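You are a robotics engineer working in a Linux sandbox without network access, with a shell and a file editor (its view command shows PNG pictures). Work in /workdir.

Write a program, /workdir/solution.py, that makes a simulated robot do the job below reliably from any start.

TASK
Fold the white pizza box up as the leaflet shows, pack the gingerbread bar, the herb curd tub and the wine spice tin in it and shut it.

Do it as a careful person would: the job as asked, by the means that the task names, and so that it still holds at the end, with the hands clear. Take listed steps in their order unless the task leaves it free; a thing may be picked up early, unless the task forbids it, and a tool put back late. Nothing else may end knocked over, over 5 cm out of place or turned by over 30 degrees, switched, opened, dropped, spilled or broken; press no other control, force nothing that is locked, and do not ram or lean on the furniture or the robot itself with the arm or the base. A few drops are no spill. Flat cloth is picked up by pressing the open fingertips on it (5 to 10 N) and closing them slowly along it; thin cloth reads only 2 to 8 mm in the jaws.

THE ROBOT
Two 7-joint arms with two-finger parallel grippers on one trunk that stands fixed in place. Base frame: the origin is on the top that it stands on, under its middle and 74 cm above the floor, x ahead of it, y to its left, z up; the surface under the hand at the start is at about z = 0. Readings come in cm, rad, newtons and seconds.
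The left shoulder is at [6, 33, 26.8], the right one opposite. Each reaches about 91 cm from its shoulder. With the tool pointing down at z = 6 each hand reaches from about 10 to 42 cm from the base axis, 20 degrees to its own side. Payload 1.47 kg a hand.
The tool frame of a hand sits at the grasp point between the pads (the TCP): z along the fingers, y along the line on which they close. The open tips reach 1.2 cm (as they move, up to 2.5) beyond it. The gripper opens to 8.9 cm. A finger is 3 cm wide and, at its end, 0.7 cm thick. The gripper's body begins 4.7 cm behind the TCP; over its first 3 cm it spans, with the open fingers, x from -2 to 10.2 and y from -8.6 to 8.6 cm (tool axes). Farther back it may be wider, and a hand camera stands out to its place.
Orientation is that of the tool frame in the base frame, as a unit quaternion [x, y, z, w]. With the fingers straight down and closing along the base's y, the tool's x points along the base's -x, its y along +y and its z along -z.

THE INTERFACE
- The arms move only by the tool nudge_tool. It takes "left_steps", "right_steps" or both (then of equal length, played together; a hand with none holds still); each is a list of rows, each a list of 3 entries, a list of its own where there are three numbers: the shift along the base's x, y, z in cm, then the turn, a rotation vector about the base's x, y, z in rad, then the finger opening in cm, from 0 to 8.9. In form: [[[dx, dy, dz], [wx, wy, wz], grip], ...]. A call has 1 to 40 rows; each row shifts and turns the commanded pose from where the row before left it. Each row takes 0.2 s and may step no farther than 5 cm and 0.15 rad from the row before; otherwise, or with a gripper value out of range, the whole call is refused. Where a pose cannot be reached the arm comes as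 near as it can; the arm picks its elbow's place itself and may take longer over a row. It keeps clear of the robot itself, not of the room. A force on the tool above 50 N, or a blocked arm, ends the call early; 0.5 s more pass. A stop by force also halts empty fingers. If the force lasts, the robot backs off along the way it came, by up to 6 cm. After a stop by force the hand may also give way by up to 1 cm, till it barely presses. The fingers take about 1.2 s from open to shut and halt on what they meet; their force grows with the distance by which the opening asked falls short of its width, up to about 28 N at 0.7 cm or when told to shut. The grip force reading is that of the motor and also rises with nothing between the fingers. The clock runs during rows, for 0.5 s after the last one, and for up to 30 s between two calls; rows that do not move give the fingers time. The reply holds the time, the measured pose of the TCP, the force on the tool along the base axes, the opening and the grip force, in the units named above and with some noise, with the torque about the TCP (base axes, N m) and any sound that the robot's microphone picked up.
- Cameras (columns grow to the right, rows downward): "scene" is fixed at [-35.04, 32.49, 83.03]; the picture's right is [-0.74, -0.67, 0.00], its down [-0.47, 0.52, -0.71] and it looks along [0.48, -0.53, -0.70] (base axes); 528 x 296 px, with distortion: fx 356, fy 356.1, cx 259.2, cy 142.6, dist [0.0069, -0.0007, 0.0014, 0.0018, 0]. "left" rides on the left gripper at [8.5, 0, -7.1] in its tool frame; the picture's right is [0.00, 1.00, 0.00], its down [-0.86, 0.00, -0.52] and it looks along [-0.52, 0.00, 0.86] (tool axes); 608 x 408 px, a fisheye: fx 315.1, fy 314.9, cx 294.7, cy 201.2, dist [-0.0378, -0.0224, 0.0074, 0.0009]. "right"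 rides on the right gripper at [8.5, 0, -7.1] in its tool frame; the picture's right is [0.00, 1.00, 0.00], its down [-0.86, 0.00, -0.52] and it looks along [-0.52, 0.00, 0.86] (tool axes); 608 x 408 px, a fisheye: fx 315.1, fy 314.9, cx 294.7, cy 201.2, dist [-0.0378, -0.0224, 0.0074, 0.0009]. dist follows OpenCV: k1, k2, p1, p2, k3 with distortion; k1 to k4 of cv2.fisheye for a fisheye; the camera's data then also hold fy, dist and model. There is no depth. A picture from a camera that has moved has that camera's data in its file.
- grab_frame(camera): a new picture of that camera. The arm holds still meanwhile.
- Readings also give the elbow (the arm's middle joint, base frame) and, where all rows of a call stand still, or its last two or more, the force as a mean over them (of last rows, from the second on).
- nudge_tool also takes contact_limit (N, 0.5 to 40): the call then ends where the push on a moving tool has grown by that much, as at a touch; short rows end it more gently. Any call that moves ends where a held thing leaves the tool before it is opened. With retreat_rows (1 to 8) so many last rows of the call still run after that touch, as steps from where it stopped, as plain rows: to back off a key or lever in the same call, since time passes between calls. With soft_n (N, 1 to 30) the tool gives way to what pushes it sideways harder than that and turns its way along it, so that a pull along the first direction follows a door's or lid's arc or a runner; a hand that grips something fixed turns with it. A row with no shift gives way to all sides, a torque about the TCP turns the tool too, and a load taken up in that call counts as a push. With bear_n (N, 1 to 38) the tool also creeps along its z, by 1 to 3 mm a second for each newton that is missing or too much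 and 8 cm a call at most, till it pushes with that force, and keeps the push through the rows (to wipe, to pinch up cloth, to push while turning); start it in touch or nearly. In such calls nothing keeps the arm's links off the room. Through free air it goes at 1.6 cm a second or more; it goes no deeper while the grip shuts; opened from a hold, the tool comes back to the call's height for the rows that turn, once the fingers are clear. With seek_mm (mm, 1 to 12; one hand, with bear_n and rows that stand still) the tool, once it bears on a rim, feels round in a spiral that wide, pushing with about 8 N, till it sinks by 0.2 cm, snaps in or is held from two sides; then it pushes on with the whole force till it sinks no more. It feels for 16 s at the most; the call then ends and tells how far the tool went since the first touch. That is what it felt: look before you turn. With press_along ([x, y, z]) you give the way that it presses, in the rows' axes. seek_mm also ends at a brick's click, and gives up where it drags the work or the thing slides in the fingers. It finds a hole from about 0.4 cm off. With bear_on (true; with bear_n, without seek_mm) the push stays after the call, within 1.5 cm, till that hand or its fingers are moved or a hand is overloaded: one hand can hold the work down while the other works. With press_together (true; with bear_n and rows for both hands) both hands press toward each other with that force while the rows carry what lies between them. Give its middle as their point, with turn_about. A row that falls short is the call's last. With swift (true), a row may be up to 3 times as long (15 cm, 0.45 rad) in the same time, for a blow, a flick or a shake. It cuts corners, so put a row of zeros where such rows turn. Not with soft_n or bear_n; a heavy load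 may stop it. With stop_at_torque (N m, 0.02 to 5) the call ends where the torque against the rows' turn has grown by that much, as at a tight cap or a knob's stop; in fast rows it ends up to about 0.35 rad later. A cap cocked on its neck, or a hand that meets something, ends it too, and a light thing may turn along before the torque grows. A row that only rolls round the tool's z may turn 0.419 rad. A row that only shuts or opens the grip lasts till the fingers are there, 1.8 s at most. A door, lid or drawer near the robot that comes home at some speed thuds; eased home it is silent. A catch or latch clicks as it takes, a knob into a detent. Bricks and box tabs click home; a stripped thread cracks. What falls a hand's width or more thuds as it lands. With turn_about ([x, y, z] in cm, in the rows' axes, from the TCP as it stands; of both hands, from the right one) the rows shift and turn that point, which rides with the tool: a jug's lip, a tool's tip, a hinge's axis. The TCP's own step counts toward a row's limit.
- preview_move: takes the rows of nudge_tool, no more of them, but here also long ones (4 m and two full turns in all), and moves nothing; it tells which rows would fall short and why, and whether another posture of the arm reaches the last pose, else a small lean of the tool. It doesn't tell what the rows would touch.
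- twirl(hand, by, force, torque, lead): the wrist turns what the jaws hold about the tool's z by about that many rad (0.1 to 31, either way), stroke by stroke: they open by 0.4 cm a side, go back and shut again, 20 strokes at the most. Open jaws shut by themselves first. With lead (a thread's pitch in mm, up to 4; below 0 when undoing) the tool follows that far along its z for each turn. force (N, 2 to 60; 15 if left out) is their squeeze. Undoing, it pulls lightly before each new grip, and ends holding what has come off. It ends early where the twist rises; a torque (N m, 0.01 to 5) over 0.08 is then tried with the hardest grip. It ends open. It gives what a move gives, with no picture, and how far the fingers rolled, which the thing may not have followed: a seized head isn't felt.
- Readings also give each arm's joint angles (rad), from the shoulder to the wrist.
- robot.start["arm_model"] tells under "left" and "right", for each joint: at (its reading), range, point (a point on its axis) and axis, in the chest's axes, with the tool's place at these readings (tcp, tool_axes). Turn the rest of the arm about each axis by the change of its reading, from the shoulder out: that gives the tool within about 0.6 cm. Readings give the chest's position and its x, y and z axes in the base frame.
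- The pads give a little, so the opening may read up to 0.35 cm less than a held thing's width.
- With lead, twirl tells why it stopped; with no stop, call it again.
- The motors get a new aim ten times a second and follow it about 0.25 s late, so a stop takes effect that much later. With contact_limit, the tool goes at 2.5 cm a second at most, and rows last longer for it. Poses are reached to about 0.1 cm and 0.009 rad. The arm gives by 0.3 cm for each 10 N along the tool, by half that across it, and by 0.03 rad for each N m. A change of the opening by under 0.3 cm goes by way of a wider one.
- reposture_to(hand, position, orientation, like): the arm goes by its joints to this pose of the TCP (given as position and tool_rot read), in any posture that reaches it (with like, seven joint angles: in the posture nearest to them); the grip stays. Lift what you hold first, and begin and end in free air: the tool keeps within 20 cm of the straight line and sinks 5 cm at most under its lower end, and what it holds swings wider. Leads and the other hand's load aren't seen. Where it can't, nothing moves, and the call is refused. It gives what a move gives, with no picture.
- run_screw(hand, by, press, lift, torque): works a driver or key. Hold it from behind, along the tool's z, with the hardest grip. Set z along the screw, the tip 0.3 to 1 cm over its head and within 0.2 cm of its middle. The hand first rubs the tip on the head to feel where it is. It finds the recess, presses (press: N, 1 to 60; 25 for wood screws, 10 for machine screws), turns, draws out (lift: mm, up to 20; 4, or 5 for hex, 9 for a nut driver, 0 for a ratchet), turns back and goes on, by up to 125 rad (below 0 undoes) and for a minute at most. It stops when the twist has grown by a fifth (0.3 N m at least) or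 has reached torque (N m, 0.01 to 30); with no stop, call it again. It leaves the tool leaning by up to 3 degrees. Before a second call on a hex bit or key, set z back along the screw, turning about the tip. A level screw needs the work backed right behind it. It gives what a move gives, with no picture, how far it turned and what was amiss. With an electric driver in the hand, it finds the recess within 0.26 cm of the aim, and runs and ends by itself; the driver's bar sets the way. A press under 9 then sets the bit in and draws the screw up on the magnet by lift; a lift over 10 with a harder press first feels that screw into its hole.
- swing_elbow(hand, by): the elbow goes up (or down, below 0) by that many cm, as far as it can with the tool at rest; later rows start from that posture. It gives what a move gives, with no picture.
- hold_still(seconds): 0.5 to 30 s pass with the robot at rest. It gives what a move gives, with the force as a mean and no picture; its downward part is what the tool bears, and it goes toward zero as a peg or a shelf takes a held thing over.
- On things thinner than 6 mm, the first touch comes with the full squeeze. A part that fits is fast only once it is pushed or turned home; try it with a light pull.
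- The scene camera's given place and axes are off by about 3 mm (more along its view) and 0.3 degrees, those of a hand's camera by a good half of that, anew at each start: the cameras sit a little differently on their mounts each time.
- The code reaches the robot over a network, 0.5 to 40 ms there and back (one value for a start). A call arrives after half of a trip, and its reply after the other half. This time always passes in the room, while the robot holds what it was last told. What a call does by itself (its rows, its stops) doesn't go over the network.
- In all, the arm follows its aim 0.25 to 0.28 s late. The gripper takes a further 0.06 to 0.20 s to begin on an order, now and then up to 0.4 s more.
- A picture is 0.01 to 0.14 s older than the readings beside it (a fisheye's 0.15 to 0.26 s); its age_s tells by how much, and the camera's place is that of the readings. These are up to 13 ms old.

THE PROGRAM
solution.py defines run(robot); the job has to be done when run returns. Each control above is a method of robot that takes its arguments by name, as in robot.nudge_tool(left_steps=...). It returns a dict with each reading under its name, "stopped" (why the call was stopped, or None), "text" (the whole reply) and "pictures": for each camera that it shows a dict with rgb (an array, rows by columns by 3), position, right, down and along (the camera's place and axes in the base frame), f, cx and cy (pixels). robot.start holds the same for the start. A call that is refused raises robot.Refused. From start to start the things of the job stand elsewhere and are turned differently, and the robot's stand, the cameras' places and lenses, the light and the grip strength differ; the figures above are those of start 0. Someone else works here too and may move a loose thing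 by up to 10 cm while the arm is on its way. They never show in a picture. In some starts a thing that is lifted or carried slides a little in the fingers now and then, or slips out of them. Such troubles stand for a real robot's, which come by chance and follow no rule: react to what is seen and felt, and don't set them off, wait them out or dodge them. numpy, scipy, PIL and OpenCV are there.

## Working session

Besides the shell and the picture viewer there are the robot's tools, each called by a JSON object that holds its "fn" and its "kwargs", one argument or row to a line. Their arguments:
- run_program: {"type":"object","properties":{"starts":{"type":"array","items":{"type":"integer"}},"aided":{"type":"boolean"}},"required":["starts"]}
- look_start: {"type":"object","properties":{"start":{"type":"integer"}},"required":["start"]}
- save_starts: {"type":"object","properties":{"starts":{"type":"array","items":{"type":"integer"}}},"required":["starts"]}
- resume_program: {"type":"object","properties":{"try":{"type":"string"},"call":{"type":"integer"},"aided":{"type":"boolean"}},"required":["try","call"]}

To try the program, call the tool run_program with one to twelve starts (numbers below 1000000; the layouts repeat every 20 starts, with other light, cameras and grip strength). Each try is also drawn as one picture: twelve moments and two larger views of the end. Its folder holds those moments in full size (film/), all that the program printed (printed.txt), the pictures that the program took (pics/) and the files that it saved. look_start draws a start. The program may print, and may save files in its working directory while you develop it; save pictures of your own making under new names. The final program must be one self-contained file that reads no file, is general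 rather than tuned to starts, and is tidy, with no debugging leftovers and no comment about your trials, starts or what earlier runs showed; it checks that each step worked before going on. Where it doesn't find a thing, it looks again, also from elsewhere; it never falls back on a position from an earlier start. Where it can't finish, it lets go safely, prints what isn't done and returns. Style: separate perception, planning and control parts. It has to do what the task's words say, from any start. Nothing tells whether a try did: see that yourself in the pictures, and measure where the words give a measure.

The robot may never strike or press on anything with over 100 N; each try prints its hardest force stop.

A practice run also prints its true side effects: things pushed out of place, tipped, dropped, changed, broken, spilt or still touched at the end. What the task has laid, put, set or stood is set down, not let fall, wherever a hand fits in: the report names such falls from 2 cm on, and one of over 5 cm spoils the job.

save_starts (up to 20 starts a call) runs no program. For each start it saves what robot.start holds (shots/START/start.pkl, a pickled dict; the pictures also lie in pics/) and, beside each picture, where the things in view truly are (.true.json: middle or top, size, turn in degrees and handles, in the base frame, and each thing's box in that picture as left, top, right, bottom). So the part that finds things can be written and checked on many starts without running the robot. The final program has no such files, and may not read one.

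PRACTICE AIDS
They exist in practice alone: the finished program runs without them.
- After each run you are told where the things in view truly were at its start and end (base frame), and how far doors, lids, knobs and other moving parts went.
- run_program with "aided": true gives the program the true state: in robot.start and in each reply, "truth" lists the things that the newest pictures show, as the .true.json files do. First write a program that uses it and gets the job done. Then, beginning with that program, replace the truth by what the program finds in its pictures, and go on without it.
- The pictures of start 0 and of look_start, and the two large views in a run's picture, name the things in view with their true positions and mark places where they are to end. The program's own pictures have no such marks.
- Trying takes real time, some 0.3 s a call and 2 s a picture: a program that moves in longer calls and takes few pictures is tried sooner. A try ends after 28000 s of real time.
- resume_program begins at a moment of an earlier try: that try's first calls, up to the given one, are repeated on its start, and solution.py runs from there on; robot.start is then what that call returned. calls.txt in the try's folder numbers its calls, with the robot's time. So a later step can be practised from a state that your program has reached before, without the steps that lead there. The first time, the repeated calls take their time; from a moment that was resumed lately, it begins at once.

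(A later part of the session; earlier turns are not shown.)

```bash
cd /workdir; cat dev/lib.py; cat dev/l.sh dev/m.sh
```

```text
import numpy as np, cv2, pickle, json, time
from scipy.spatial.transform import Rotation as Rot, Slerp
np.set_printoptions(precision=2,suppress=True,linewidth=200)
import builtins
_log=open('log.txt','w'); _all=open('all.txt','w')
def print(*a,**k): builtins.print(*a,**k,file=_log,flush=True)
rad=np.radians; deg=np.degrees
HANDS=('left','right')
def V(*a): return np.array(a,float)
def unit(a): a=np.asarray(a,float); return a/np.linalg.norm(a)
def tool(z, x):
    z=unit(z); x=np.array(x,float); x=unit(x-z*(x@z))
    return Rot.from_matrix(np.column_stack([x,np.cross(z,x),z]))
def rv(axis,a): return Rot.from_rotvec(unit(axis)*rad(a))
def rodr(a,t):
    K=np.array([[0,-a[2],a[1]],[a[2],0,-a[0]],[-a[1],a[0],0]])
    return np.eye(3)+np.sin(t)*K+(1-np.cos(t))*K@K
class Arm:
    def __init__(s,m,chest):
        s.at=np.array(m['at']); s.rng=np.array(m['range']); s.pt=np.array(m['point'])+chest
        s.ax=np.array([unit(a) for a in m['axis']]); s.tcp=np.array(m['tcp'])+chest; s.R0=Rot.from_matrix(np.array(m['tool_axes']).T).as_matrix()
    def fk(s,q):
        R=np.eye(3); t=np.zeros(3); P=[];A=[]
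        for i in range(7):
            P.append(R@s.pt[i]+t); A.append(R@s.ax[i])
            Q=rodr(s.ax[i],q[i]-s.at[i]); t=t+R@(s.pt[i]-Q@s.pt[i]); R=R@Q
        return R@s.tcp+t,R@s.R0,np.array(P),np.array(A)
    def ik(s,p,R,q,ref=None,it=60):
        q=np.array(q,float); Rm=R.as_matrix()
        for k in range(it):
            t,M,P,A=s.fk(q)
            e=np.r_[(p-t)/30,Rot.from_matrix(Rm@M.T).as_rotvec()]
            J=np.vstack([np.cross(A,t-P).T/30,A.T])
            Ji=J.T@np.linalg.inv(J@J.T+1e-4*np.eye(6))
            dq=Ji@e
            if ref is not None and k<it-8:
                g=np.zeros(7); g[2]=-q[2]*.6; g[4]=-q[4]*.1
                dq+=(np.eye(7)-Ji@J)@g
            dq*=min(1,.4/np.abs(dq).max()) if np.abs(dq).max()>0 else 1
            q=np.clip(q+dq,s.rng[:,0]+.03,s.rng[:,1]-.03)
            if ref is None and np.abs(e).max()<1e-4: break
        return q,np.abs(e).max()
    def natural(s,p,R):
        w=p-24*R.apply([0,0,1])-s.pt[0]; az=np.arctan2(w[1],w[0]); x=R.apply([1,0,0])
        j7=(np.arctan2(x[1],x[0])-az+np.pi)%(2*np.pi)-np.pi
        best=None
        for d in (0,2*np.pi*-np.sign(j7)):
            q0=V(az*s.ax[0][2],0,0,1.0,0,1.0,np.clip((j7+d)*s.s7,-3,3))
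            q,e=s.ik(p,R,q0,ref=1)
            c=e*100+abs(q[2])
            if best is None or c<best[0]: best=(c,q,e)
            if e<1e-3 and abs(q[2])<.2: break
        return best[1:]
class Bot:
    def __init__(s,robot):
        s.r=robot; s.last=robot.start; s.T={}; s.n=0; s.B=Rot.identity(); s.o=V(0,0,0)
        s.grip={h:min(8.9,max(0,robot.start[h+'_width'])) for h in HANDS}
        am=robot.start.get('arm_model') or ARM_MODEL
        s.arm={h:Arm(am[h],V(0,0,26.8)) for h in HANDS}
        for a in s.arm.values():
            a.s7=np.sign(a.fk(V(0,0,0,1,0,1,0))[3][6][2])
        s.cmd={h:s.pose(h) for h in HANDS}
        s.note(robot.start)
    def note(s,r):
        s.n+=1
        _all.write('#%d\n%s\n'%(s.n-1,r['text'])); _all.flush()
        if 'left_position' in r: s.last=r
        if 'truth' in r:
            s.fresh=[]
            for t in r['truth']:
                n=t['name'].replace('white pizza box ','').replace('white pizza box','box'); s.T[n]=t; s.fresh.append(n)
        return r
    def pose(s,h): return np.array(s.last[h+'_position']),Rot.from_quat(s.last[h+'_tool_rot'])
    def force(s,h): return np.array(s.last[h+'_ft_force'])
    def extra(s):
        return [l for l in s.last['text'].split('\n') if not any(l.startswith(k) for k in('time_s','left_','right_','chest')) and 'joints allow' not in l]
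    def angles(s):
        ab=lambda n:''.join(w[0] for w in n.split()).upper()+('d' if n=='lid' else '')
        return ' '.join(f"{ab(n)}={s.T[n]['now']:.0f}" for n in sorted(s.fresh) if 'now' in s.T[n])+' box %s %s t%s'%(s.T['box']['centre'],s.T['box']['yaw'],s.T['box']['tilt'])
    def path(s,h,wps,step=3.0,ang=0.12):
        p0,R0=s.cmd[h]; g0=s.grip[h]; rows=[]
        for w in wps:
            p,R,g=(list(w)+[None]*2)[:3]; R=R0 if R is None else R; g=g0 if g is None else g
            p=p0 if p is None else np.array(p,float)
            d=p-p0; v=(R*R0.inv()).as_rotvec()
            n=int(max(1,np.ceil(np.linalg.norm(d)/step),np.ceil(np.linalg.norm(v)/ang)))
            rows+=[[list(d/n),list(v/n),float(g)]]*n
            p0,R0,g0=p,R,g
        return rows,(p0,R0),g0
    def move(s,step=3.0,ang=0.12,tag='',quiet=False,**kw):
        P={h:s.path(h,kw.pop(h),step,ang) for h in HANDS if h in kw}
        free=kw.pop('free',False)
        n=max(len(v[0]) for v in P.values())
        rows={h:v[0]+[[[0,0,0],[0,0,0],float(v[2])]]*(n-len(v[0])) for h,v in P.items()}
        bad=False
        for i in range(0,n,40):
            s.note(s.r.nudge_tool(**{h+'_steps':r[i:i+40] for h,r in rows.items()},**kw))
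            bad=bool(s.last['stopped']) or 'out of reach' in s.last['text']
            if bad: break
        if s.last['stopped']: s.cmd={h:s.pose(h) for h in HANDS}
        if free and 'held thing left' in (s.last['stopped'] or ''):
            return s.move(step,ang,tag,quiet,**{h:[(v[1][0],v[1][1],v[2])] for h,v in P.items()},**kw)
        for h,v in P.items():
            s.grip[h]=v[2]
            s.cmd[h]=s.pose(h) if (bad or 'bear_n' in kw or 'soft_n' in kw or MEASURED) else v[1]
            if not quiet or bad or 'heard' in s.last['text'] or 'click' in s.last['text']: print(f'#{s.n-1} {tag} {h[0]}',s.inbox(h),'e%.2f'%np.linalg.norm(s.pose(h)[0]-v[1][0]),'F',np.round(s.B.inv().apply(s.force(h)),1),'w',s.last[h+'_width'],'| o',np.round(s.B.inv().apply(s.force(HANDS[h=='left'])),0),'STOP' if s.last['stopped'] else '',[e[:130] for e in s.extra() if 'as much as was asked' not in e and 'stops so far' not in e] or '')
        return s.last
    def touch(s,h,d=(0,0,-3),lim=3):
        s.move(**{h:[(s.cmd[h][0]+V(*d),)]},contact_limit=lim,step=.15,tag='touch')
    def press(s,h,d=.45):
        s.move(**{h:[(s.cmd[h][0]-V(0,0,d),)]+[(None,)]*2},step=.05,tag='press')
    def bear(s,h,n,rows=6):
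        s.move(**{h:[(None,)]*rows},bear_n=n,bear_on=True,tag='bear')
    def ang(s,*names): return ' '.join(f"{n}={s.T[n]['now']:.1f}" if n in s.fresh else n+'=?' for n in names)+' box %s %s t%s'%(s.T['box']['centre'],s.T['box']['yaw'],s.T['box']['tilt'])
    def repost(s,h,p,R):
        q,e=s.arm[h].natural(np.array(p,float),R)
        s.note(s.r.reposture_to(hand=h,position=list(map(float,p)),orientation=list(R.as_quat()),like=list(q)))
        s.cmd[h]=s.pose(h)
        print(f'#{s.n-1} repost',h,'e %.3f'%e,np.array(s.last[h+'_joint angles']))
    def look(s,c):
        r=s.note(s.r.grab_frame(camera=c)); return r['pictures'][c]
    def boxframe(s):
        b=s.T['box']; yaw=b['yaw']
        M={'left side':(-8.12,0),'right side':(8.12,0),'front wall':(0,-8.65),'back wall':(0,8.65)}
        A=[(0,0)]+[M[n] for n in M if n in s.fresh]; Q=[b['centre'][:2]]+[s.T[n]['pivot'][:2] for n in M if n in s.fresh]
        A=np.array(A,float); Q=np.array(Q); a=A-A.mean(0); q=Q-Q.mean(0)
        ys=[yaw]
        if len(A)>2: ys+=[yaw+(deg(np.arctan2((a[:,0]*q[:,1]-a[:,1]*q[:,0]).sum(),(a*q).sum()))-yaw+180)%360-180]*2
        s.B=rv([0,0,1],np.mean(ys)); s.o=V(*Q.mean(0),0)-s.B.apply(V(*A.mean(0),0))
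    def inbox(s,h): return s.B.inv().apply(s.pose(h)[0]-s.o)
    def W(s,*p): return s.o+s.B.apply(V(*p) if len(p)==3 else np.array(p[0],float))
MEASURED=False
def tiplen(g): return float(np.interp(g,[0,2,4,6,7.5,8.9],[2.44,2.52,2.43,2.1,1.72,1.23]))

ARM_MODEL= {'left': {'at': [0.60598, 0.3269, 0.20752, 1.67587, -0.07261, 1.14616, -2.3089], 'range': [[-3.05433, 3.05433], [-2.02458, 2.05949], [-3.05433, 3.05433], [-0.05236, 3.15905], [-3.05433, 3.05433], [-1.65806, 3.10669], [-3.05433, 3.05433]], 'point': [[6.0, 33.0, 0.0], [6.0, 33.0, 0.0], [13.73, 27.64, 27.75], [17.12, 23.98, 26.1], [40.68, -1.08, 19.04], [40.68, -1.08, 19.04], [45.79, -6.71, 9.34]], 'axis': [[0.0, 0.0, -1.0], [0.5696, 0.8219, 0.0], [-0.264, 0.1829, -0.947], [0.7177, 0.6932, -0.0662], [-0.6131, 0.6741, 0.4119], [0.7398, 0.6729, 0.0], [0.0, 0.0, 1.0]], 'slides': [False, False, False, False, False, False, False], 'tcp': [45.79, -6.71, -5.64], 'tool_axes': [[-1.0, 0.0, 0.0], [0.0, 1.0, 0.0], [0.0, 0.0, -1.0]]}, 'right': {'at': [-0.91926, -0.59428, 0.42778, 2.28499, 0.23859, 1.41197, 2.54486], 'range': [[-3.05433, 3.05433], [-2.02458, 2.05949], [-3.05433, 3.05433], [-0.05236, 3.15905], [-3.05433, 3.05433], [-1.65806, 3.10669], [-3.05433, 3.05433]], 'point': [[6.0, -33.0, 0.0], [6.0, -33.0, 0.0], [-3.95, -19.95, 24.28], [0.18, -21.78, 26.95], [30.17, -39.93, 28.99], [30.17, -39.93, 28.99], [36.47, -44.2, 19.3]], 'axis': [[0.0, 0.0, 1.0], [0.7952, 0.6063, 0.0], [-0.3395, 0.4453, 0.8285], [0.5152, 0.825, -0.2323], [0.8171, -0.5546, -0.1577], [0.5618, 0.8273, 0.0012], [0.0011, 0.0007, -1.0]], 'slides': [False, False, False, False, False, False, False], 'tcp': [36.49, -44.19, 4.32], 'tool_axes': [[-1.0, -0.0003, -0.0011], [-0.0003, 1.0, 0.0007], [0.0011, 0.0007, -1.0]]}}
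#!/bin/bash
d=$(ls -d /workdir/runs/* | tail -1); [ -n "$1" ] && d=$(ls -d /workdir/runs/$(printf %03d $1)_*)
echo $d; cat $(find $d -name log.txt) | cut -c1-${2:-200} | sed 's/  */ /g; s/\[ /[/g'; tail -20 $d/printed.txt
#!/bin/bash
cd /workdir; python3 dev/mont.py $(ls runs | tail -1 | cut -c1-3 | sed 's/^0*//') "$@"
```

```bash
cd /workdir; cat dev/prim.py | wc; cat dev/prim.py; echo ------; sed -n '/^def run/,$p' runs/039_start1/solution.py; dev/l.sh 39; grep -n -i "sound\|click\|heard" runs/039_start1/all.txt | head
```

```text
    307    1126   19411
Z=V(0,0,1); X=V(1,0,0); Y=V(0,1,0)
STILL=[(None,)]*2
BASE={'left':V(6,33,0),'right':V(6,-33,0)}
def other(h): return HANDS[h=='left']
def fbox(b,h): return b.B.inv().apply(b.force(h))
def tippose(b,P,Rb,g,toward=None):
    """TCP pose that puts the tip (middle, or the pad edge of the finger on side `toward`) at box point P."""
    y=0 if toward is None else np.sign(Rb.apply([0,1,0])@toward)*g/2
    return (b.W(np.array(P,float)-Rb.apply([0,y,tiplen(g)])),b.B*Rb,g)
def tipnow(b,h,toward=None):
    p,R=b.pose(h); R=b.B.inv()*R; g=b.last[h+'_width']
    y=0 if toward is None else np.sign(R.apply([0,1,0])@toward)*g/2
    return b.inbox(h)+R.apply([0,y,tiplen(g)])
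def down(cam,lean=(0,0,0)):
    """tool down, camera toward cam, body leaning by the vector lean (degrees)"""
    R=tool([0,0,-1],cam); lean=np.array(lean,float)
    return R if not lean.any() else rv(np.cross(Z,lean),np.linalg.norm(lean))*R
def pressed(b,h,P,Rb,g,depth):
    low=1.5*abs(Rb.apply(X)[2])+(g/2+.7)*abs(Rb.apply(Y)[2])
    p,R,g=tippose(b,(P[0],P[1],.3+low-depth),Rb,g)
    return (p+.3*max(depth,0)*unit((BASE[h]-p)*V(1,1,0)),R,g)
def hold(b,h,P,Rb,g=0,N=22):
    b.move(**{h:[pressed(b,h,P,Rb,g,-max(1,tipnow(b,h)[2]-.5)),pressed(b,h,P,Rb,g,-.5)]},quiet=True)
    d=N/55
    for k in range(4):
        b.move(**{h:[pressed(b,h,P,Rb,g,d)]+STILL},step=.12,quiet=True)
        f=b.force(h)[2]
        if f>N*.87: break
        d+=(N-f)/35
    print('hold',h,P,'d %.2f'%d,fbox(b,h),np.array(b.last[h+'_joint angles']))
def rise(b,h,z=8,g=None):
    p=b.cmd[h][0].copy(); p[2]=z; b.move(**{h:[(p,None,g)]},quiet=True,free=True)
def joints(b): print('   q',np.array(b.last['left_joint angles']),np.array(b.last['right_joint angles']))
def drag(b,c,yaw,PL=(0,-11),PR=(0,4),g=2):
    Rb=b.B.inv()*down(X); P={'left':PL,'right':PR}
    b.move(**{h:[tippose(b,(*P[h],max(1,tipnow(b,h)[2])),Rb,g),tippose(b,(*P[h],.7),Rb,g)] for h in HANDS},quiet=True)
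    b.move(**{h:[pressed(b,h,P[h],Rb,g,.55)]+STILL for h in HANDS},step=.1,tag='dragpress')
    b.o=V(*c,0); b.B=rv(Z,yaw); Rb=b.B.inv()*down(X)
    E={h:pressed(b,h,P[h],Rb,g,.55) for h in HANDS}
    E={h:(e[0]+.6*unit(e[0]-b.cmd[h][0]),e[1],g) for h,e in E.items()}
    n=int(max(np.linalg.norm(E[h][0]-b.cmd[h][0]) for h in HANDS)/.7)+1
    b.move(**{h:[(b.cmd[h][0]+(E[h][0]-b.cmd[h][0])*k/n,) for k in range(1,n+1)] for h in HANDS},tag='drag')
    b.move(**{h:[(b.cmd[h][0]+V(0,0,12),)] for h in HANDS},quiet=True,free=True)
def peel(b,h,H,out,L,Rb,g,pre,top,name):
    """friction lift of a flat panel's edge; H hinge point (box frame, z=0)"""
    def at(r,a): return tippose(b,H+r*(np.cos(rad(a))*out+np.sin(rad(a))*Z)-.05*Z,Rb,g,out)
    b.move(**{h:[tippose(b,H+(L+.7)*out+Z*max(1,tipnow(b,h)[2]),Rb,g,out),tippose(b,H+(L+.7)*out+Z*.5,Rb,g,out)]},quiet=True)
    b.move(**{h:[at(L+.7,0)]},step=.15,quiet=True)
    b.move(**{h:[at(L-pre,0)]+[at(L-pre-.15*k/5,top*k/5) for k in range(1,6)]},step=.6,tag='peel')
    print('  ',b.ang(name))
    b.move(**{h:[at(L+.3,top),tippose(b,H+(L+.8)*out+Z*L*np.sin(rad(top)),Rb,g,out)]},step=.6,quiet=True)
    print('  ',b.ang(name))
def side(b,sg,yp,yf,hp,hf,lean):
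    h='left' if sg>0 else 'right'; o=other(h); name='left side' if sg<0 else 'right side'
    out=V(sg,0,0); g=2.5; Rb=down(Y*sg,out*6); H=V(sg*8.1,yp,0); Rh=down(-Y*sg,-out*lean)
    hold(b,o,hp,Rh,0,26)
    peel(b,h,H,out,4.85,Rb,g,.9,36,name); joints(b)
    if hf!=hp: rise(b,o,3.7); hold(b,o,hf,Rh,0,16)
    H=V(sg*8.1,yf,0); Rb=down(Y*sg,out*10)
    def P(x,z): return tippose(b,H+x*out+z*Z,Rb,g,out)
    def A(a,r=3.8): return P(r*np.cos(rad(a))+.15*np.sin(rad(a)),.15+r*np.sin(rad(a))-.15*np.cos(rad(a)))
    b.move(**{h:[P(5.7,2),P(5.6,.25)]},step=1.5,quiet=True)
    b.move(**{h:[P(4.6,.25),P(4.0,1.2),P(3.3,2.2),P(2.2,3.0)]+[A(a) for a in (75,90,105,120,130,139)]+STILL},step=.6,tag='fold')
    print('  ',b.ang(name)); joints(b)
    b.move(**{h:[A(a) for a in (125,110,95,80,65)]+[P(2.2,7)]},step=1,quiet=True)
    print('  ',b.ang(name))
def ear(b,h,sx,sy,cam,top=112):
    name=('left' if sx<0 else 'right')+(' front ear' if sy<0 else ' back ear')
    H=V(sx*9.2,sy*8.35,0); Rb=down(cam)
    def A(a,z=2.8,r=4.0):
        d=np.cos(rad(a))*sy*Y-np.sin(rad(a))*sx*X; n=np.sin(rad(a))*sy*Y+np.cos(rad(a))*sx*X
        ext=abs(n@Rb.apply(X))*1.5+abs(n@Rb.apply(Y))*.7+.15
        return tippose(b,H+r*d+ext*n+z*Z,Rb,0)
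    b.move(**{h:[A(-25,7.5),A(-25)]},quiet=True)
    b.move(**{h:[A(a) for a in np.linspace(a0+10,top,11)]},step=1,tag="ear")
    print('  ',b.ang(name,name.split()[0]+' side')); joints(b)
    b.move(**{h:[A(a) for a in np.linspace(top-15,45,4)]+[A(45,8)]},step=1.5,quiet=True)
    print('  ',b.ang(name,name.split()[0]+' side'))
def slide(b,h,P,Rb,c,N=7):
    hold(b,h,P,Rb,0,N); d=V(*c,0)-b.o
    b.move(**{h:[(b.cmd[h][0]+d+.3*unit(d),)]},step=.4,bear_n=N,tag='slide')
    rise(b,h,14)
def front(b):
    h='left'; out=-Y; g=5; Rb=down(-X,out*6.5); H=V(0,-8.65,0); L=10.05
    def P(x,z): return tippose(b,H+x*out+z*Z,Rb,g,out)
    def A(a,r,m): return P(r*np.cos(rad(a)),.15+r*np.sin(rad(a))-m)
    b.move(left=[P(L+.9,max(1,tipnow(b,h)[2])),P(L+.9,.5)],quiet=True)
    b.move(left=[P(L+.9,.03)],step=.15,quiet=True)
    b.move(left=[P(L-.45,.03)]+STILL,step=.4,tag='seat'); e=(tipnow(b,h,out)-H)@out; print('edge',e)
    b.move(left=[A(a,L-.45,.2) for a in (6,12,18,24,30,36,42)],step=1.2,tag='peel'); print(b.angles())
    b.move(left=[P(L+.9,6),P(L+.9,.3)],step=1.5,quiet=True); print(b.angles())
    Rb=down(-X,out*4)
    def P(x,z): return tippose(b,H+x*out+z*Z,Rb,2 if z>6 else 5,out)
    b.move(left=[P(L+.9,.3)]+STILL,quiet=True)
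    b.move(left=[P(L-.45,.3)]+[A(a,L-.35,1.2) for a in (15,22,29,36,43,50)],step=1.2,tag='raise'); print(b.angles())
    for w in ((57,64,71),(78,85),(92,),(99,)):
        b.move(left=[A(a,L-.35,1.2) for a in w]+STILL,step=.7,tag='raise'); b.look('left'); print(b.angles())
    for w in ((-2.7,8),(-3.6,7.2),(-4.2,6.2)):
        b.move(left=[P(*w)]+STILL,step=.5,tag='roll'); b.look('left'); print(b.angles())
def fmean(b,h):
    return fbox(b,h)
def edge_truth(b):
    a=[b.T[n]['now'] for n in ('front wall','wall top','inner wall')]; c=np.cumsum(rad(a))
    return np.r_[a],V(np.cos(c)@[4.85,.7,4.5],.15+np.sin(c)@[4.85,.7,4.5])
def seat(b,h,P,out,L,N):
    """P(x,z) pose; returns commanded x,z with finger just off the table and pushing N on the edge"""
    b.move(**{h:[P(L+.9,max(1,tipnow(b,h)[2])),P(L+.9,.5)]},quiet=True)
    z=.1
    for k in range(6):
        b.move(**{h:[P(L+.9,z)]+STILL},step=.15,quiet=True); f=fbox(b,h)
        print('  z %.2f'%z,f,tipnow(b,h,out))
        if f[2]>1.5: break
        z-=.07
    z+=f[2]/35
    x=L-N*.07
    for k in range(6):
        b.move(**{h:[P(x,z)]+STILL},step=.3,quiet=True); f=fbox(b,h)
        print('  x %.2f z %.2f'%(x,z),f,tipnow(b,h,out))
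        if f[2]<2 and abs(f@out-N)<1.5: break
        if f[2]>2: z+=(f[2]-.7)/45
        else: x-=(N-f@out)*.07
    return x,z
def seat(b,h,P,out,L,N):
    b.move(**{h:[P(L+.9,max(1,tipnow(b,h)[2])),P(L+.9,.5)]},quiet=True)
    z=.03
    for k in range(6):
        b.move(**{h:[P(L+.9,z)]+STILL},step=.15,quiet=True); f=fbox(b,h)
        if f[2]>1.5: break
        z-=.07
    z+=f[2]/35+.1
    x=L-N*.075
    for k in range(7):
        b.move(**{h:[P(x,z)]+STILL},step=.3,quiet=True); f=fbox(b,h)
        if f[2]<2 and abs(f@out-N)<2: break
        if f[2]>2: z+=(f[2]-.7)/45
        else: x-=(N-f@out)*.07
    print('  seat',k,'x %.2f z %.2f'%(x,z),f,tipnow(b,h,out))
    return x,z
def side(b,sg,yp,yf,hp,hf,lean,FM=26):
    h='left' if sg>0 else 'right'; o=other(h); name='left side' if sg<0 else 'right side'
    out=V(sg,0,0); g=4.5; Rb=down(Y*sg,out*6.5); H=V(sg*8.1,yp,0); Rh=down(-Y*sg,-out*lean)
    hold(b,o,hp,Rh,0,26)
    def P(x,z): return tippose(b,H+x*out+z*Z,Rb,g,out)
    x,z0=seat(b,h,P,out,4.85,12)
    b.move(**{h:[P(r*np.cos(rad(a)),z0+r*np.sin(rad(a))) for a,r in ((3,x),(10,x),(20,x+.05),(30,x+.1),(40,x+.15))]},tag='peel'); print('  ',b.ang(name))
    b.move(**{h:[P(4.3,3),P(5.7,3)]},quiet=True); print('  ',b.ang(name))
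    if hf!=hp: rise(b,o,3.7); hold(b,o,hf,Rh,0,16)
    H=V(sg*8.1,yf,0); Rb=down(Y*sg,out*10); g=2.5
    def A(a,r=3.9): return P(r*np.cos(rad(a))+.15*np.sin(rad(a)),.15+r*np.sin(rad(a))-.15*np.cos(rad(a)))
    b.move(**{h:[P(5.7,2),P(5.7,2),P(5.6,.25)]},step=1.5,quiet=True)
    b.move(**{h:[P(4.6,.25),P(4.0,1.2),P(3.3,2.2),P(2.2,3.0)]+[A(a) for a in (75,90,105,120,130,139)]+STILL},step=.6,tag='fold')
    print('  ',b.ang(name)); a=139
    for k in range(8):
        f=np.linalg.norm(fbox(b,h))
        if f>FM: break
        a+=np.clip((FM+2-f)*.6,2,7)
        b.move(**{h:[A(a,3.9+(a-139)*.02)]+STILL},step=.2,quiet=True); print('   a %.0f'%a,fbox(b,h),b.ang(name))
    b.move(**{h:[A(a) for a in (140,125,110,95,80)]+[P(1.2,7)]},step=1,quiet=True)
    print('  ',b.ang(name))
def ear(b,h,sx,sy,cam,top=112):
    name=('left' if sx<0 else 'right')+(' front ear' if sy<0 else ' back ear')
    H=V(sx*(8.1+2.8/np.tan(rad(b.T[name.split()[0]+' side']['now']))-.2),sy*8.35,0); Rb=down(cam)
    def A(a,z=2.8,r=4.0):
        d=np.cos(rad(a))*sy*Y-np.sin(rad(a))*sx*X; n=np.sin(rad(a))*sy*Y+np.cos(rad(a))*sx*X
        ext=abs(n@Rb.apply(X))*1.5+abs(n@Rb.apply(Y))*.7+.15
        return tippose(b,H+r*d+ext*n+z*Z,Rb,0)
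    a0=b.T[name]["now"]-15; b.move(**{h:[A(a0,7.5),A(a0)]},quiet=True)
    b.move(**{h:[A(a) for a in np.linspace(a0+10,top,11)]},step=1,tag="ear")
    s=b.ang(name,name.split()[0]+' side')
    b.move(**{h:[A(a) for a in np.linspace(top-15,45,4)]+[A(45,8)]},step=1.5,quiet=True)
    print('  ',s.split('box')[0],'->',b.ang(name,name.split()[0]+' side'))
def frep(b,t,h='left',tw=-Y):
    f=fbox(b,h); a,e=edge_truth(b); p=tipnow(b,h,tw)-V(0,-8.65,0)
    print('#%d'%(b.n-1),t,'ang',a,'tip %.2f %.2f'%(-p[1],p[2]),'w',b.last[h+'_width'],'F %.1f %.1f'%(-f[1],f[2]),b.T['box']['centre'],'S %.0f %.0f E %.0f %.0f'%tuple(b.T[n]['now'] for n in ('left side','right side','left front ear','right front ear')),b.last['stopped'] or '',[e[:100] for e in b.extra() if 'as much as was asked' not in e and 'stops so far' not in e] or '')
def front1(b,x0=-4.4,L=10.35):
    h='left'; out=-Y; g=5; Rb=down(-X,out*6); H=V(x0,-8.65,0)
    def P(x,z): return tippose(b,H+x*out+z*Z,Rb,g,out)
    x,z0=seat(b,h,P,out,L,12); r=x-5.2
    b.move(left=[P(5.2+(r+d)*np.cos(rad(a)),z0+(r+d)*np.sin(rad(a))) for a,d in ((3,0),(10,0),(20,.05),(30,.1),(40,.15),(50,.25),(60,.3))],quiet=True); frep(b,'curl')
    b.move(left=[P(L-1,4.2),P(L+1,4)],quiet=True); frep(b,'rest'); joints(b)
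def front2(b,x0=-4.4,L=10.35):
    out=-Y; H=V(x0,-8.65,0)
    def P(x,z,g=0,lean=10): return tippose(b,H+x*out+z*Z,down(-X,out*lean),g,-out)
    b.move(left=[P(L+1.8,4)]*5+[P(L+1.8,.4)],quiet=True); joints(b)
    b.move(left=[P(*w) for w in ((10.3,.4),(9.8,1.8),(9.1,3.2),(7.5,5.2),(5.1,6.6),(2.2,7.3,0,6),(-.3,7.6,0,2))],step=.6,quiet=True); frep(b,'up',tw=Y)
    for w in ([(-.8,7.6,1.2,0),(-1.2,7.5,2.4,0),(-1.6,7.4,3.6,0),(-1.9,7.3,4.8,0)],[(-3.3,6.4,4.8,0)],[(-4,5.6,4.8,0)],[(-4.1,4.5,4.5,0)],[(-3.9,3.3,4.1,0)],[(-3.2,2.2,3.4,0)],[(-2.6,1.7,2.8,0),(-2,1.3,2.2,0)],[(-1.4,1.2,1.6,0),(-.85,1.2,1,0)],[(-.5,1.2,.3,0)]):
        b.move(left=[P(*q) for q in w]+STILL,step=.6,quiet=True); frep(b,w[-1],tw=Y)
        if np.linalg.norm(fbox(b,'left'))>25: break
    b.look('left')
def ear(b,h,sx,sy,cam,top=150,z=1.2):
    name=('left' if sx<0 else 'right')+(' front ear' if sy<0 else ' back ear')
    H=V(sx*8.1,sy*8.35,0); Rb=down(cam)
    def A(a,z=z,r=4.0):
        d=np.cos(rad(a))*sy*Y-np.sin(rad(a))*sx*X; n=np.sin(rad(a))*sy*Y+np.cos(rad(a))*sx*X
        c=np.sign(n@Rb.apply(X))*1.5*Rb.apply(X)+np.sign(n@Rb.apply(Y))*.7*Rb.apply(Y)
        ext=c@n+.15
        return tippose(b,H+r*d+ext*n+z*Z,Rb,0)
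    a0=b.T[name]["now"]-15; b.move(**{h:[A(a0,7.5),A(a0)]},quiet=True)
    b.move(**{h:[A(a) for a in np.arange(top,a0,-12)[::-1]]+STILL},step=1,tag="ear")
    s=b.ang(name,name.split()[0]+' side')
    b.move(**{h:[A(a) for a in np.linspace(top-15,75,5)]+[A(75,8)]},step=1.5,quiet=True)
    print('  ',s.split('box')[0],'->',b.ang(name,name.split()[0]+' side'))
def front2(b,x0=-4.4,L=10.35):
    out=-Y; H=V(x0,-8.65,0)
    def P(x,z,g=0,lean=15): return tippose(b,H+x*out+z*Z,down(-X,out*lean-X*lean),g,-out)
    b.move(left=[P(L+1.8,4)]*5+[P(L+1.8,.55)],quiet=True); joints(b)
    for w in ([(10.3,.55),(9.7,1.8),(9,3.1)],[(7.3,5.0,0,13)],[(5.0,6.4,0,10)],[(2.2,7.2,0,6)],[(-.3,7.6,0,2)]):
        b.move(left=[P(*q) for q in w],step=.6,quiet=True); frep(b,w[-1],tw=Y)
    if b.T['front wall']['now']<30: return
    for w in ([(-.8,7.6,1.2,0),(-1.2,7.5,2.4,0),(-1.6,7.4,3.6,0),(-1.9,7.3,4.8,0)],[(-3.3,6.4,4.8,0)],[(-4,5.6,4.8,0)],[(-4.1,4.5,4.5,0)],[(-3.9,3.3,4.1,0)],[(-3.2,2.2,3.4,0)],[(-2.6,1.7,2.8,0),(-2,1.3,2.2,0)],[(-1.4,1.2,1.6,0),(-.85,1.2,1,0)],[(-.5,1.2,.3,0)]):
        b.move(left=[P(*q) for q in w]+STILL,step=.6,quiet=True); frep(b,w[-1],tw=Y)
        if np.linalg.norm(fbox(b,'left'))>25: break
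    b.look('left')
def drag(b,c,yaw,PL=(0,-11),PR=(0,4),N=9):
    Rb=b.B.inv()*down(X); P={'left':PL,'right':PR}
    b.move(**{h:[tippose(b,(*P[h],max(1,tipnow(b,h)[2])),Rb,0),tippose(b,(*P[h],.7),Rb,0)] for h in HANDS},quiet=True)
    b.move(**{h:[pressed(b,h,P[h],Rb,0,.2)]+STILL for h in HANDS},step=.1,tag='dragpress')
    S={h:b.W(*P[h],0) for h in HANDS}
    b.o=V(*c,0); b.B=rv(Z,yaw)
    D={h:b.W(*P[h],0)-S[h] for h in HANDS}; D={h:d+.4*unit(d) for h,d in D.items()}
    n=int(max(np.linalg.norm(d) for d in D.values())/.6)+1
    b.move(**{h:[(b.cmd[h][0]+D[h]*k/n,) for k in range(1,n+1)] for h in HANDS},bear_n=N,tag='drag')
    b.move(**{h:[(b.cmd[h][0]+V(0,0,12),)] for h in HANDS},quiet=True,free=True)
def side(b,sg,yp,yf,hp,hf,lean,FM=21):
    h='left' if sg>0 else 'right'; o=other(h); name='left side' if sg<0 else 'right side'
    out=V(sg,0,0); g=4.5; Rb=down(Y*sg,out*6.5); H=V(sg*8.1,yp,0); Rh=down(-Y*sg,-out*lean)
    hold(b,o,hp,Rh,0,26)
    def P(x,z): return tippose(b,H+x*out+z*Z,Rb,g,out)
    x,z0=seat(b,h,P,out,4.85,12)
    b.move(**{h:[P(r*np.cos(rad(a)),z0+r*np.sin(rad(a))) for a,r in ((3,x),(10,x),(20,x+.05),(30,x+.1),(40,x+.15))]},quiet=True); s=b.ang(name)
    b.move(**{h:[P(4.3,3),P(5.7,3)]},quiet=True); print('  ',s,b.ang(name))
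    if hf!=hp: rise(b,o,3.7); hold(b,o,hf,Rh,0,24)
    H=V(sg*8.1,yf,0); Rb=down(Y*sg,out*6); g=2.5
    def A(a,r=3.9): return P(r*np.cos(rad(a))+.15*np.sin(rad(a)),.15+r*np.sin(rad(a))-.15*np.cos(rad(a)))
    b.move(**{h:[P(5.7,2),P(5.7,2),P(5.6,.25)]},step=1.5,quiet=True)
    b.move(**{h:[P(4.35,.25),P(4.05,1.1),P(3.6,1.9),P(2.9,2.6),P(2.1,3.1)]+[A(a) for a in (75,90,105,120,130,140,150,158)]+STILL},step=.6,tag='fold')
    print('  ',b.ang(name)); a=158
    for k in range(8):
        f=np.linalg.norm(fbox(b,h))
        if f>FM: break
        a+=np.clip((FM+2-f)*.6,2,7)
        b.move(**{h:[A(a,3.9+(a-158)*.02)]+STILL},step=.2,quiet=True); print('   a %.0f'%a,fbox(b,h),b.ang(name))
    for w in ([A(a) for a in (160,140,125,110,95,80)],[A(80),P(1.2,7)]): b.move(**{h:w},step=1,quiet=True,free=True)
    print('  ',b.ang(name))
def front2(b,x0=-4.4,L=10.35):
    out=-Y; H=V(x0,-8.65,0)
    def P(x,z,g=0,lean=15): return tippose(b,H+x*out+z*Z,down(-X,out*lean-X*lean),g,-out)
    b.move(left=[P(L+1.8,4)]*5+[P(L+1.8,.55)],quiet=True)
    b.move(left=[P(*q) for q in [(10.3,.55),(9.7,1.8),(9,3.1),(7.3,5.0,0,13),(5.0,6.4,0,10),(2.2,7.2,0,6),(-.3,7.6,0,2)]],step=.6,quiet=True); frep(b,'up',tw=Y)
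    if b.T['front wall']['now']<30: return
    for w in ([(-1.9,7.3),(-3.2,6.4)],[(-3.9,5.2)],[(-3.9,4.2)],[(-3.5,3.2)],[(-2.8,2.4)],[(-2,1.9)],[(-1.2,1.7)]):
        b.move(left=[P(*q,0,0) for q in w]+STILL,step=.6,quiet=True); frep(b,w[-1],tw=Y)
        if np.linalg.norm(fbox(b,'left'))>15: break
    b.look('left')
    b.move(left=[P(*q,0,0) for q in ((-3,2.4),(-4.5,4),(-5,7),(-4,10))],step=1,quiet=True); frep(b,'rest',tw=Y)
def side(b,sg,yp,yf,hp,hf,lean,FM=21):
    h='left' if sg>0 else 'right'; o=other(h); name='left side' if sg<0 else 'right side'
    out=V(sg,0,0); g=4.5; Rb=down(Y*sg,out*6); H=V(sg*8.1,yp,0); Rh=down(-Y*sg,-out*lean)
    def holder(p):
        hold(b,o,p,Rh,0,31); f=fbox(b,o)
        b.move(**{o:[(b.cmd[o][0]+b.B.apply(out*(.07*(f@out+7))),)]+STILL},quiet=True); print('  bias',fbox(b,o))
    holder(hp)
    def P(x,z): return tippose(b,H+x*out+z*Z,Rb,g,out)
    for k in range(4):
        x,z0=seat(b,h,P,out,4.85,14)
        b.move(**{h:[P(r*np.cos(rad(a)),z0+r*np.sin(rad(a))) for a,r in ((4,x),(14,x-.1),(28,x-.1),(42,x-.05),(52,x))]},quiet=True); s=b.ang(name); f=fbox(b,h)
        b.move(**{h:[P(4.0,3.6),P(5.7,3.3)]},quiet=True); print('  ',f,s,b.ang(name))
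        if np.linalg.norm(f)>3 or k: break
    if hf!=hp: rise(b,o,3.7); holder(hf)
    H=V(sg*8.1,yf,0); g=2.5
    def A(a,r=3.9): return P(r*np.cos(rad(a))+.15*np.sin(rad(a)),.15+r*np.sin(rad(a))-.15*np.cos(rad(a)))
    b.move(**{h:[P(5.7,2),P(5.7,2),P(5.6,.25)]},step=1.5,quiet=True)
    b.move(**{h:[P(4.1,.25),P(3.8,1.1),P(3.4,1.9),P(2.8,2.6),P(2.1,3.1)]+[A(a) for a in (75,90,105,120,130,140,150,158)]+STILL},step=.6,tag='fold')
    print('  ',b.ang(name)); a=158
    if np.linalg.norm(fbox(b,h))<2: raise SystemError('lost')
    for k in range(8):
        f=np.linalg.norm(fbox(b,h))
        if f>FM: break
        a+=np.clip((FM+2-f)*.6,2,7)
        b.move(**{h:[A(a,3.9+(a-158)*.02)]+STILL},step=.2,quiet=True); print('   a %.0f'%a,fbox(b,h),b.ang(name))
    for w in ([A(a) for a in (160,140,125,110,95,80)],[A(80),P(1.2,7)]): b.move(**{h:w},step=1,quiet=True,free=True)
    print('  ',b.ang(name))
def front2(b,x0=-4.4,L=10.35):
    out=-Y; H=V(x0,-8.65,0)
    def P(x,z,lean=0,e=-1):
        R=down(-Y,out*lean-X*lean); return tippose(b,H+x*out+z*Z-R.apply(X)*1.5*e,R,0)
    b.move(left=[P(L+1.5,4,8)]*5+[P(L+1.5,.45,8)],quiet=True); joints(b)
    for w in ([(9.6,.45,8),(9,1.8,8),(8.3,3.1,8)],[(6.6,5.0,8),(4.3,6.4,6),(1.5,7.2,3),(-1,7.6)]):
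        b.move(left=[P(*q) for q in w],step=.6,quiet=True); frep(b,w[-1])
    if b.T['front wall']['now']<30: return
    for w in ([(-2.6,7.3),(-3.9,6.4)],[(-3.7,5.7,0,1)],[(-3.6,4.6,0,1),(-3.2,3.3,0,1)],[(-2.5,2.3,0,1)],[(-1.8,1.7,0,1)],[(-1.3,1.7,0,1)],[(-.8,1.7,0,1)],[(-.3,1.7,0,1)],[(.1,1.7,0,1)]):
        b.move(left=[P(*q) for q in w]+STILL,step=.6,quiet=True); frep(b,w[-1])
        if np.linalg.norm(fbox(b,'left'))>16: break
    b.look('left')
    b.move(left=[P(*q,0,1) for q in ((-3,2.0),(-4.5,4),(-5,7),(-4,10))],step=1,quiet=True); frep(b,'rest')
def front2(b,x0=-4.4,L=10.35):
    out=-Y
    def P(x,z,lean=0,e=-1,X0=x0):
        R=down(-Y,out*lean-X*lean*(e<0 and x>0)); return tippose(b,V(X0,-8.65,0)+x*out+z*Z-R.apply(X)*1.5*e,R,0)
    b.move(left=[P(L+1.5,4,8)]*5+[P(L+1.5,.45,8)],quiet=True)
    b.move(left=[P(*q) for q in [(9.6,.45,8),(9,1.8,8),(8.3,3.1,8),(6.6,5.0,8),(4.3,6.4,8),(1.5,7.2,8,-1,-3),(-1,7.6,8,-1,-2)]],step=.6,quiet=True); frep(b,'up')
    if b.T['front wall']['now']<30: return
    for w in ([(-2.6,7.3,10,-1),(-3.9,6.4,12,-1),(-3.7,5.7,12,1)],[(-3.6,4.6,10,1),(-3.2,3.3,6,1)],[(-2.5,2.3,2,1)],[(-1.8,1.7,0,1)],[(-1.3,1.7,0,1)],[(-.8,1.7,0,1)],[(-.3,1.7,0,1)],[(.1,1.7,0,1)]):
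        b.move(left=[P(*q,-1) for q in w]+STILL,step=.6,quiet=True); frep(b,w[-1]); print('    M',b.last['right_torque'])
        if np.linalg.norm(fbox(b,'left'))>16: break
    b.look('left')
    b.move(left=[P(*q,8,1,-1) for q in ((-2.5,2.0),(-3.5,4),(-3.5,7),(-2,10))],step=1,quiet=True); frep(b,'rest')
------
def run(robot):
    b=Bot(robot); b.look('left'); b.boxframe(); b.grip['right']=0; b.grip['left']=0
    out=-Y
    def P(x,z,lean=0,e=1,X0=-1):
        R=down(-Y,out*lean); return tippose(b,V(X0,-8.65,0)+x*out+z*Z-R.apply(X)*1.5*e,R,0)
    for w in ([(-2.6,1.6),(-2.7,.8),(-2.6,.42)],[(-2.1,.42)],[(-1.6,.42)],[(-1.1,.42)],[(-.6,.42)],[(-.1,.42)],[(.4,.42)],[(.9,.42)]):
        b.move(left=[P(*q) for q in w]+STILL,step=.3,quiet=True); frep(b,w[-1])
        if np.linalg.norm(fbox(b,'left'))>26 or 'click' in b.last['text']: break
    b.look('left')
    b.move(left=[P(*q) for q in ((-2.5,.8),(-3.5,4),(-3.5,7,8),(-2,10,8))],step=1,quiet=True); frep(b,'rest')
/workdir/runs/039_start1
#2 (-2.6, 0.42) ang [89.5 96.7 60.9] tip -3.99 0.31 w 0.04 F -2.9 1.2 [21.0, -8.1, 0.2] S 90 90 E 90 90 
#3 (-2.1, 0.42) ang [88.7 96. 63.2] tip -3.73 0.33 w 0.04 F -7.8 0.8 [21.0, -7.9, 0.2] S 90 90 E 90 90 
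#4 (-1.6, 0.42) ang [88.7 94.7 65.1] tip -3.46 0.31 w 0.04 F -12.0 0.6 [21.0, -7.7, 0.2] S 90 90 E 90 90 
#5 (-1.1, 0.42) ang [88.6 85.8 78.2] tip -3.05 0.44 w 0.04 F -10.4 0.3 [21.1, -7.6, 0.2] S 90 90 E 90 90 
#6 (-0.6, 0.42) ang [88.8 77.2 91.7] tip -2.62 0.50 w 0.04 F -12.5 1.1 [21.1, -7.6, 0.2] S 90 90 E 90 90 
#7 (-0.1, 0.42) ang [89.6 70. 106.5] tip -1.93 0.52 w 0.04 F -10.1 2.2 [21.1, -7.5, 0.2] S 90 90 E 90 90 
#8 (0.4, 0.42) ang [89.9 71. 109.1] tip -1.58 0.49 w 0.04 F -14.4 0.2 [21.1, -7.4, 0.2] S 90 90 E 90 90 
#9 (0.9, 0.42) ang [89.9 71.6 108.5] tip -1.20 0.49 w 0.04 F -16.1 1.0 [21.1, -7.0, 0.2] S 90 90 E 90 90 
#11 rest ang [89.6 77.6 101.3] tip -3.16 10.03 w 0.04 F 0.3 -0.2 [21.1, -7.1, 0.2] S 90 90 E 90 90 
```

View /workdir/runs/039_start1/film.png

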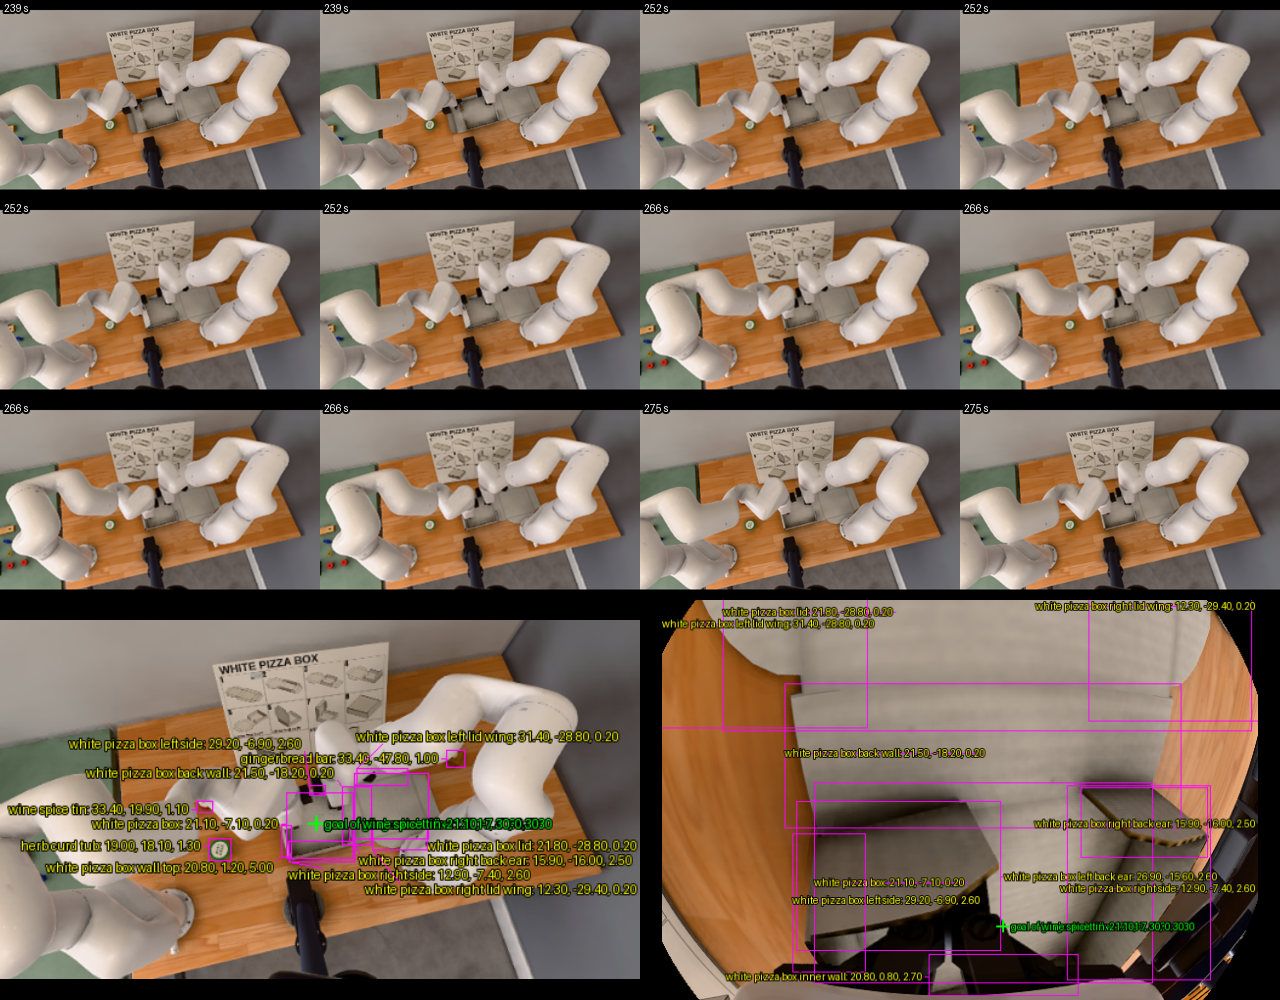

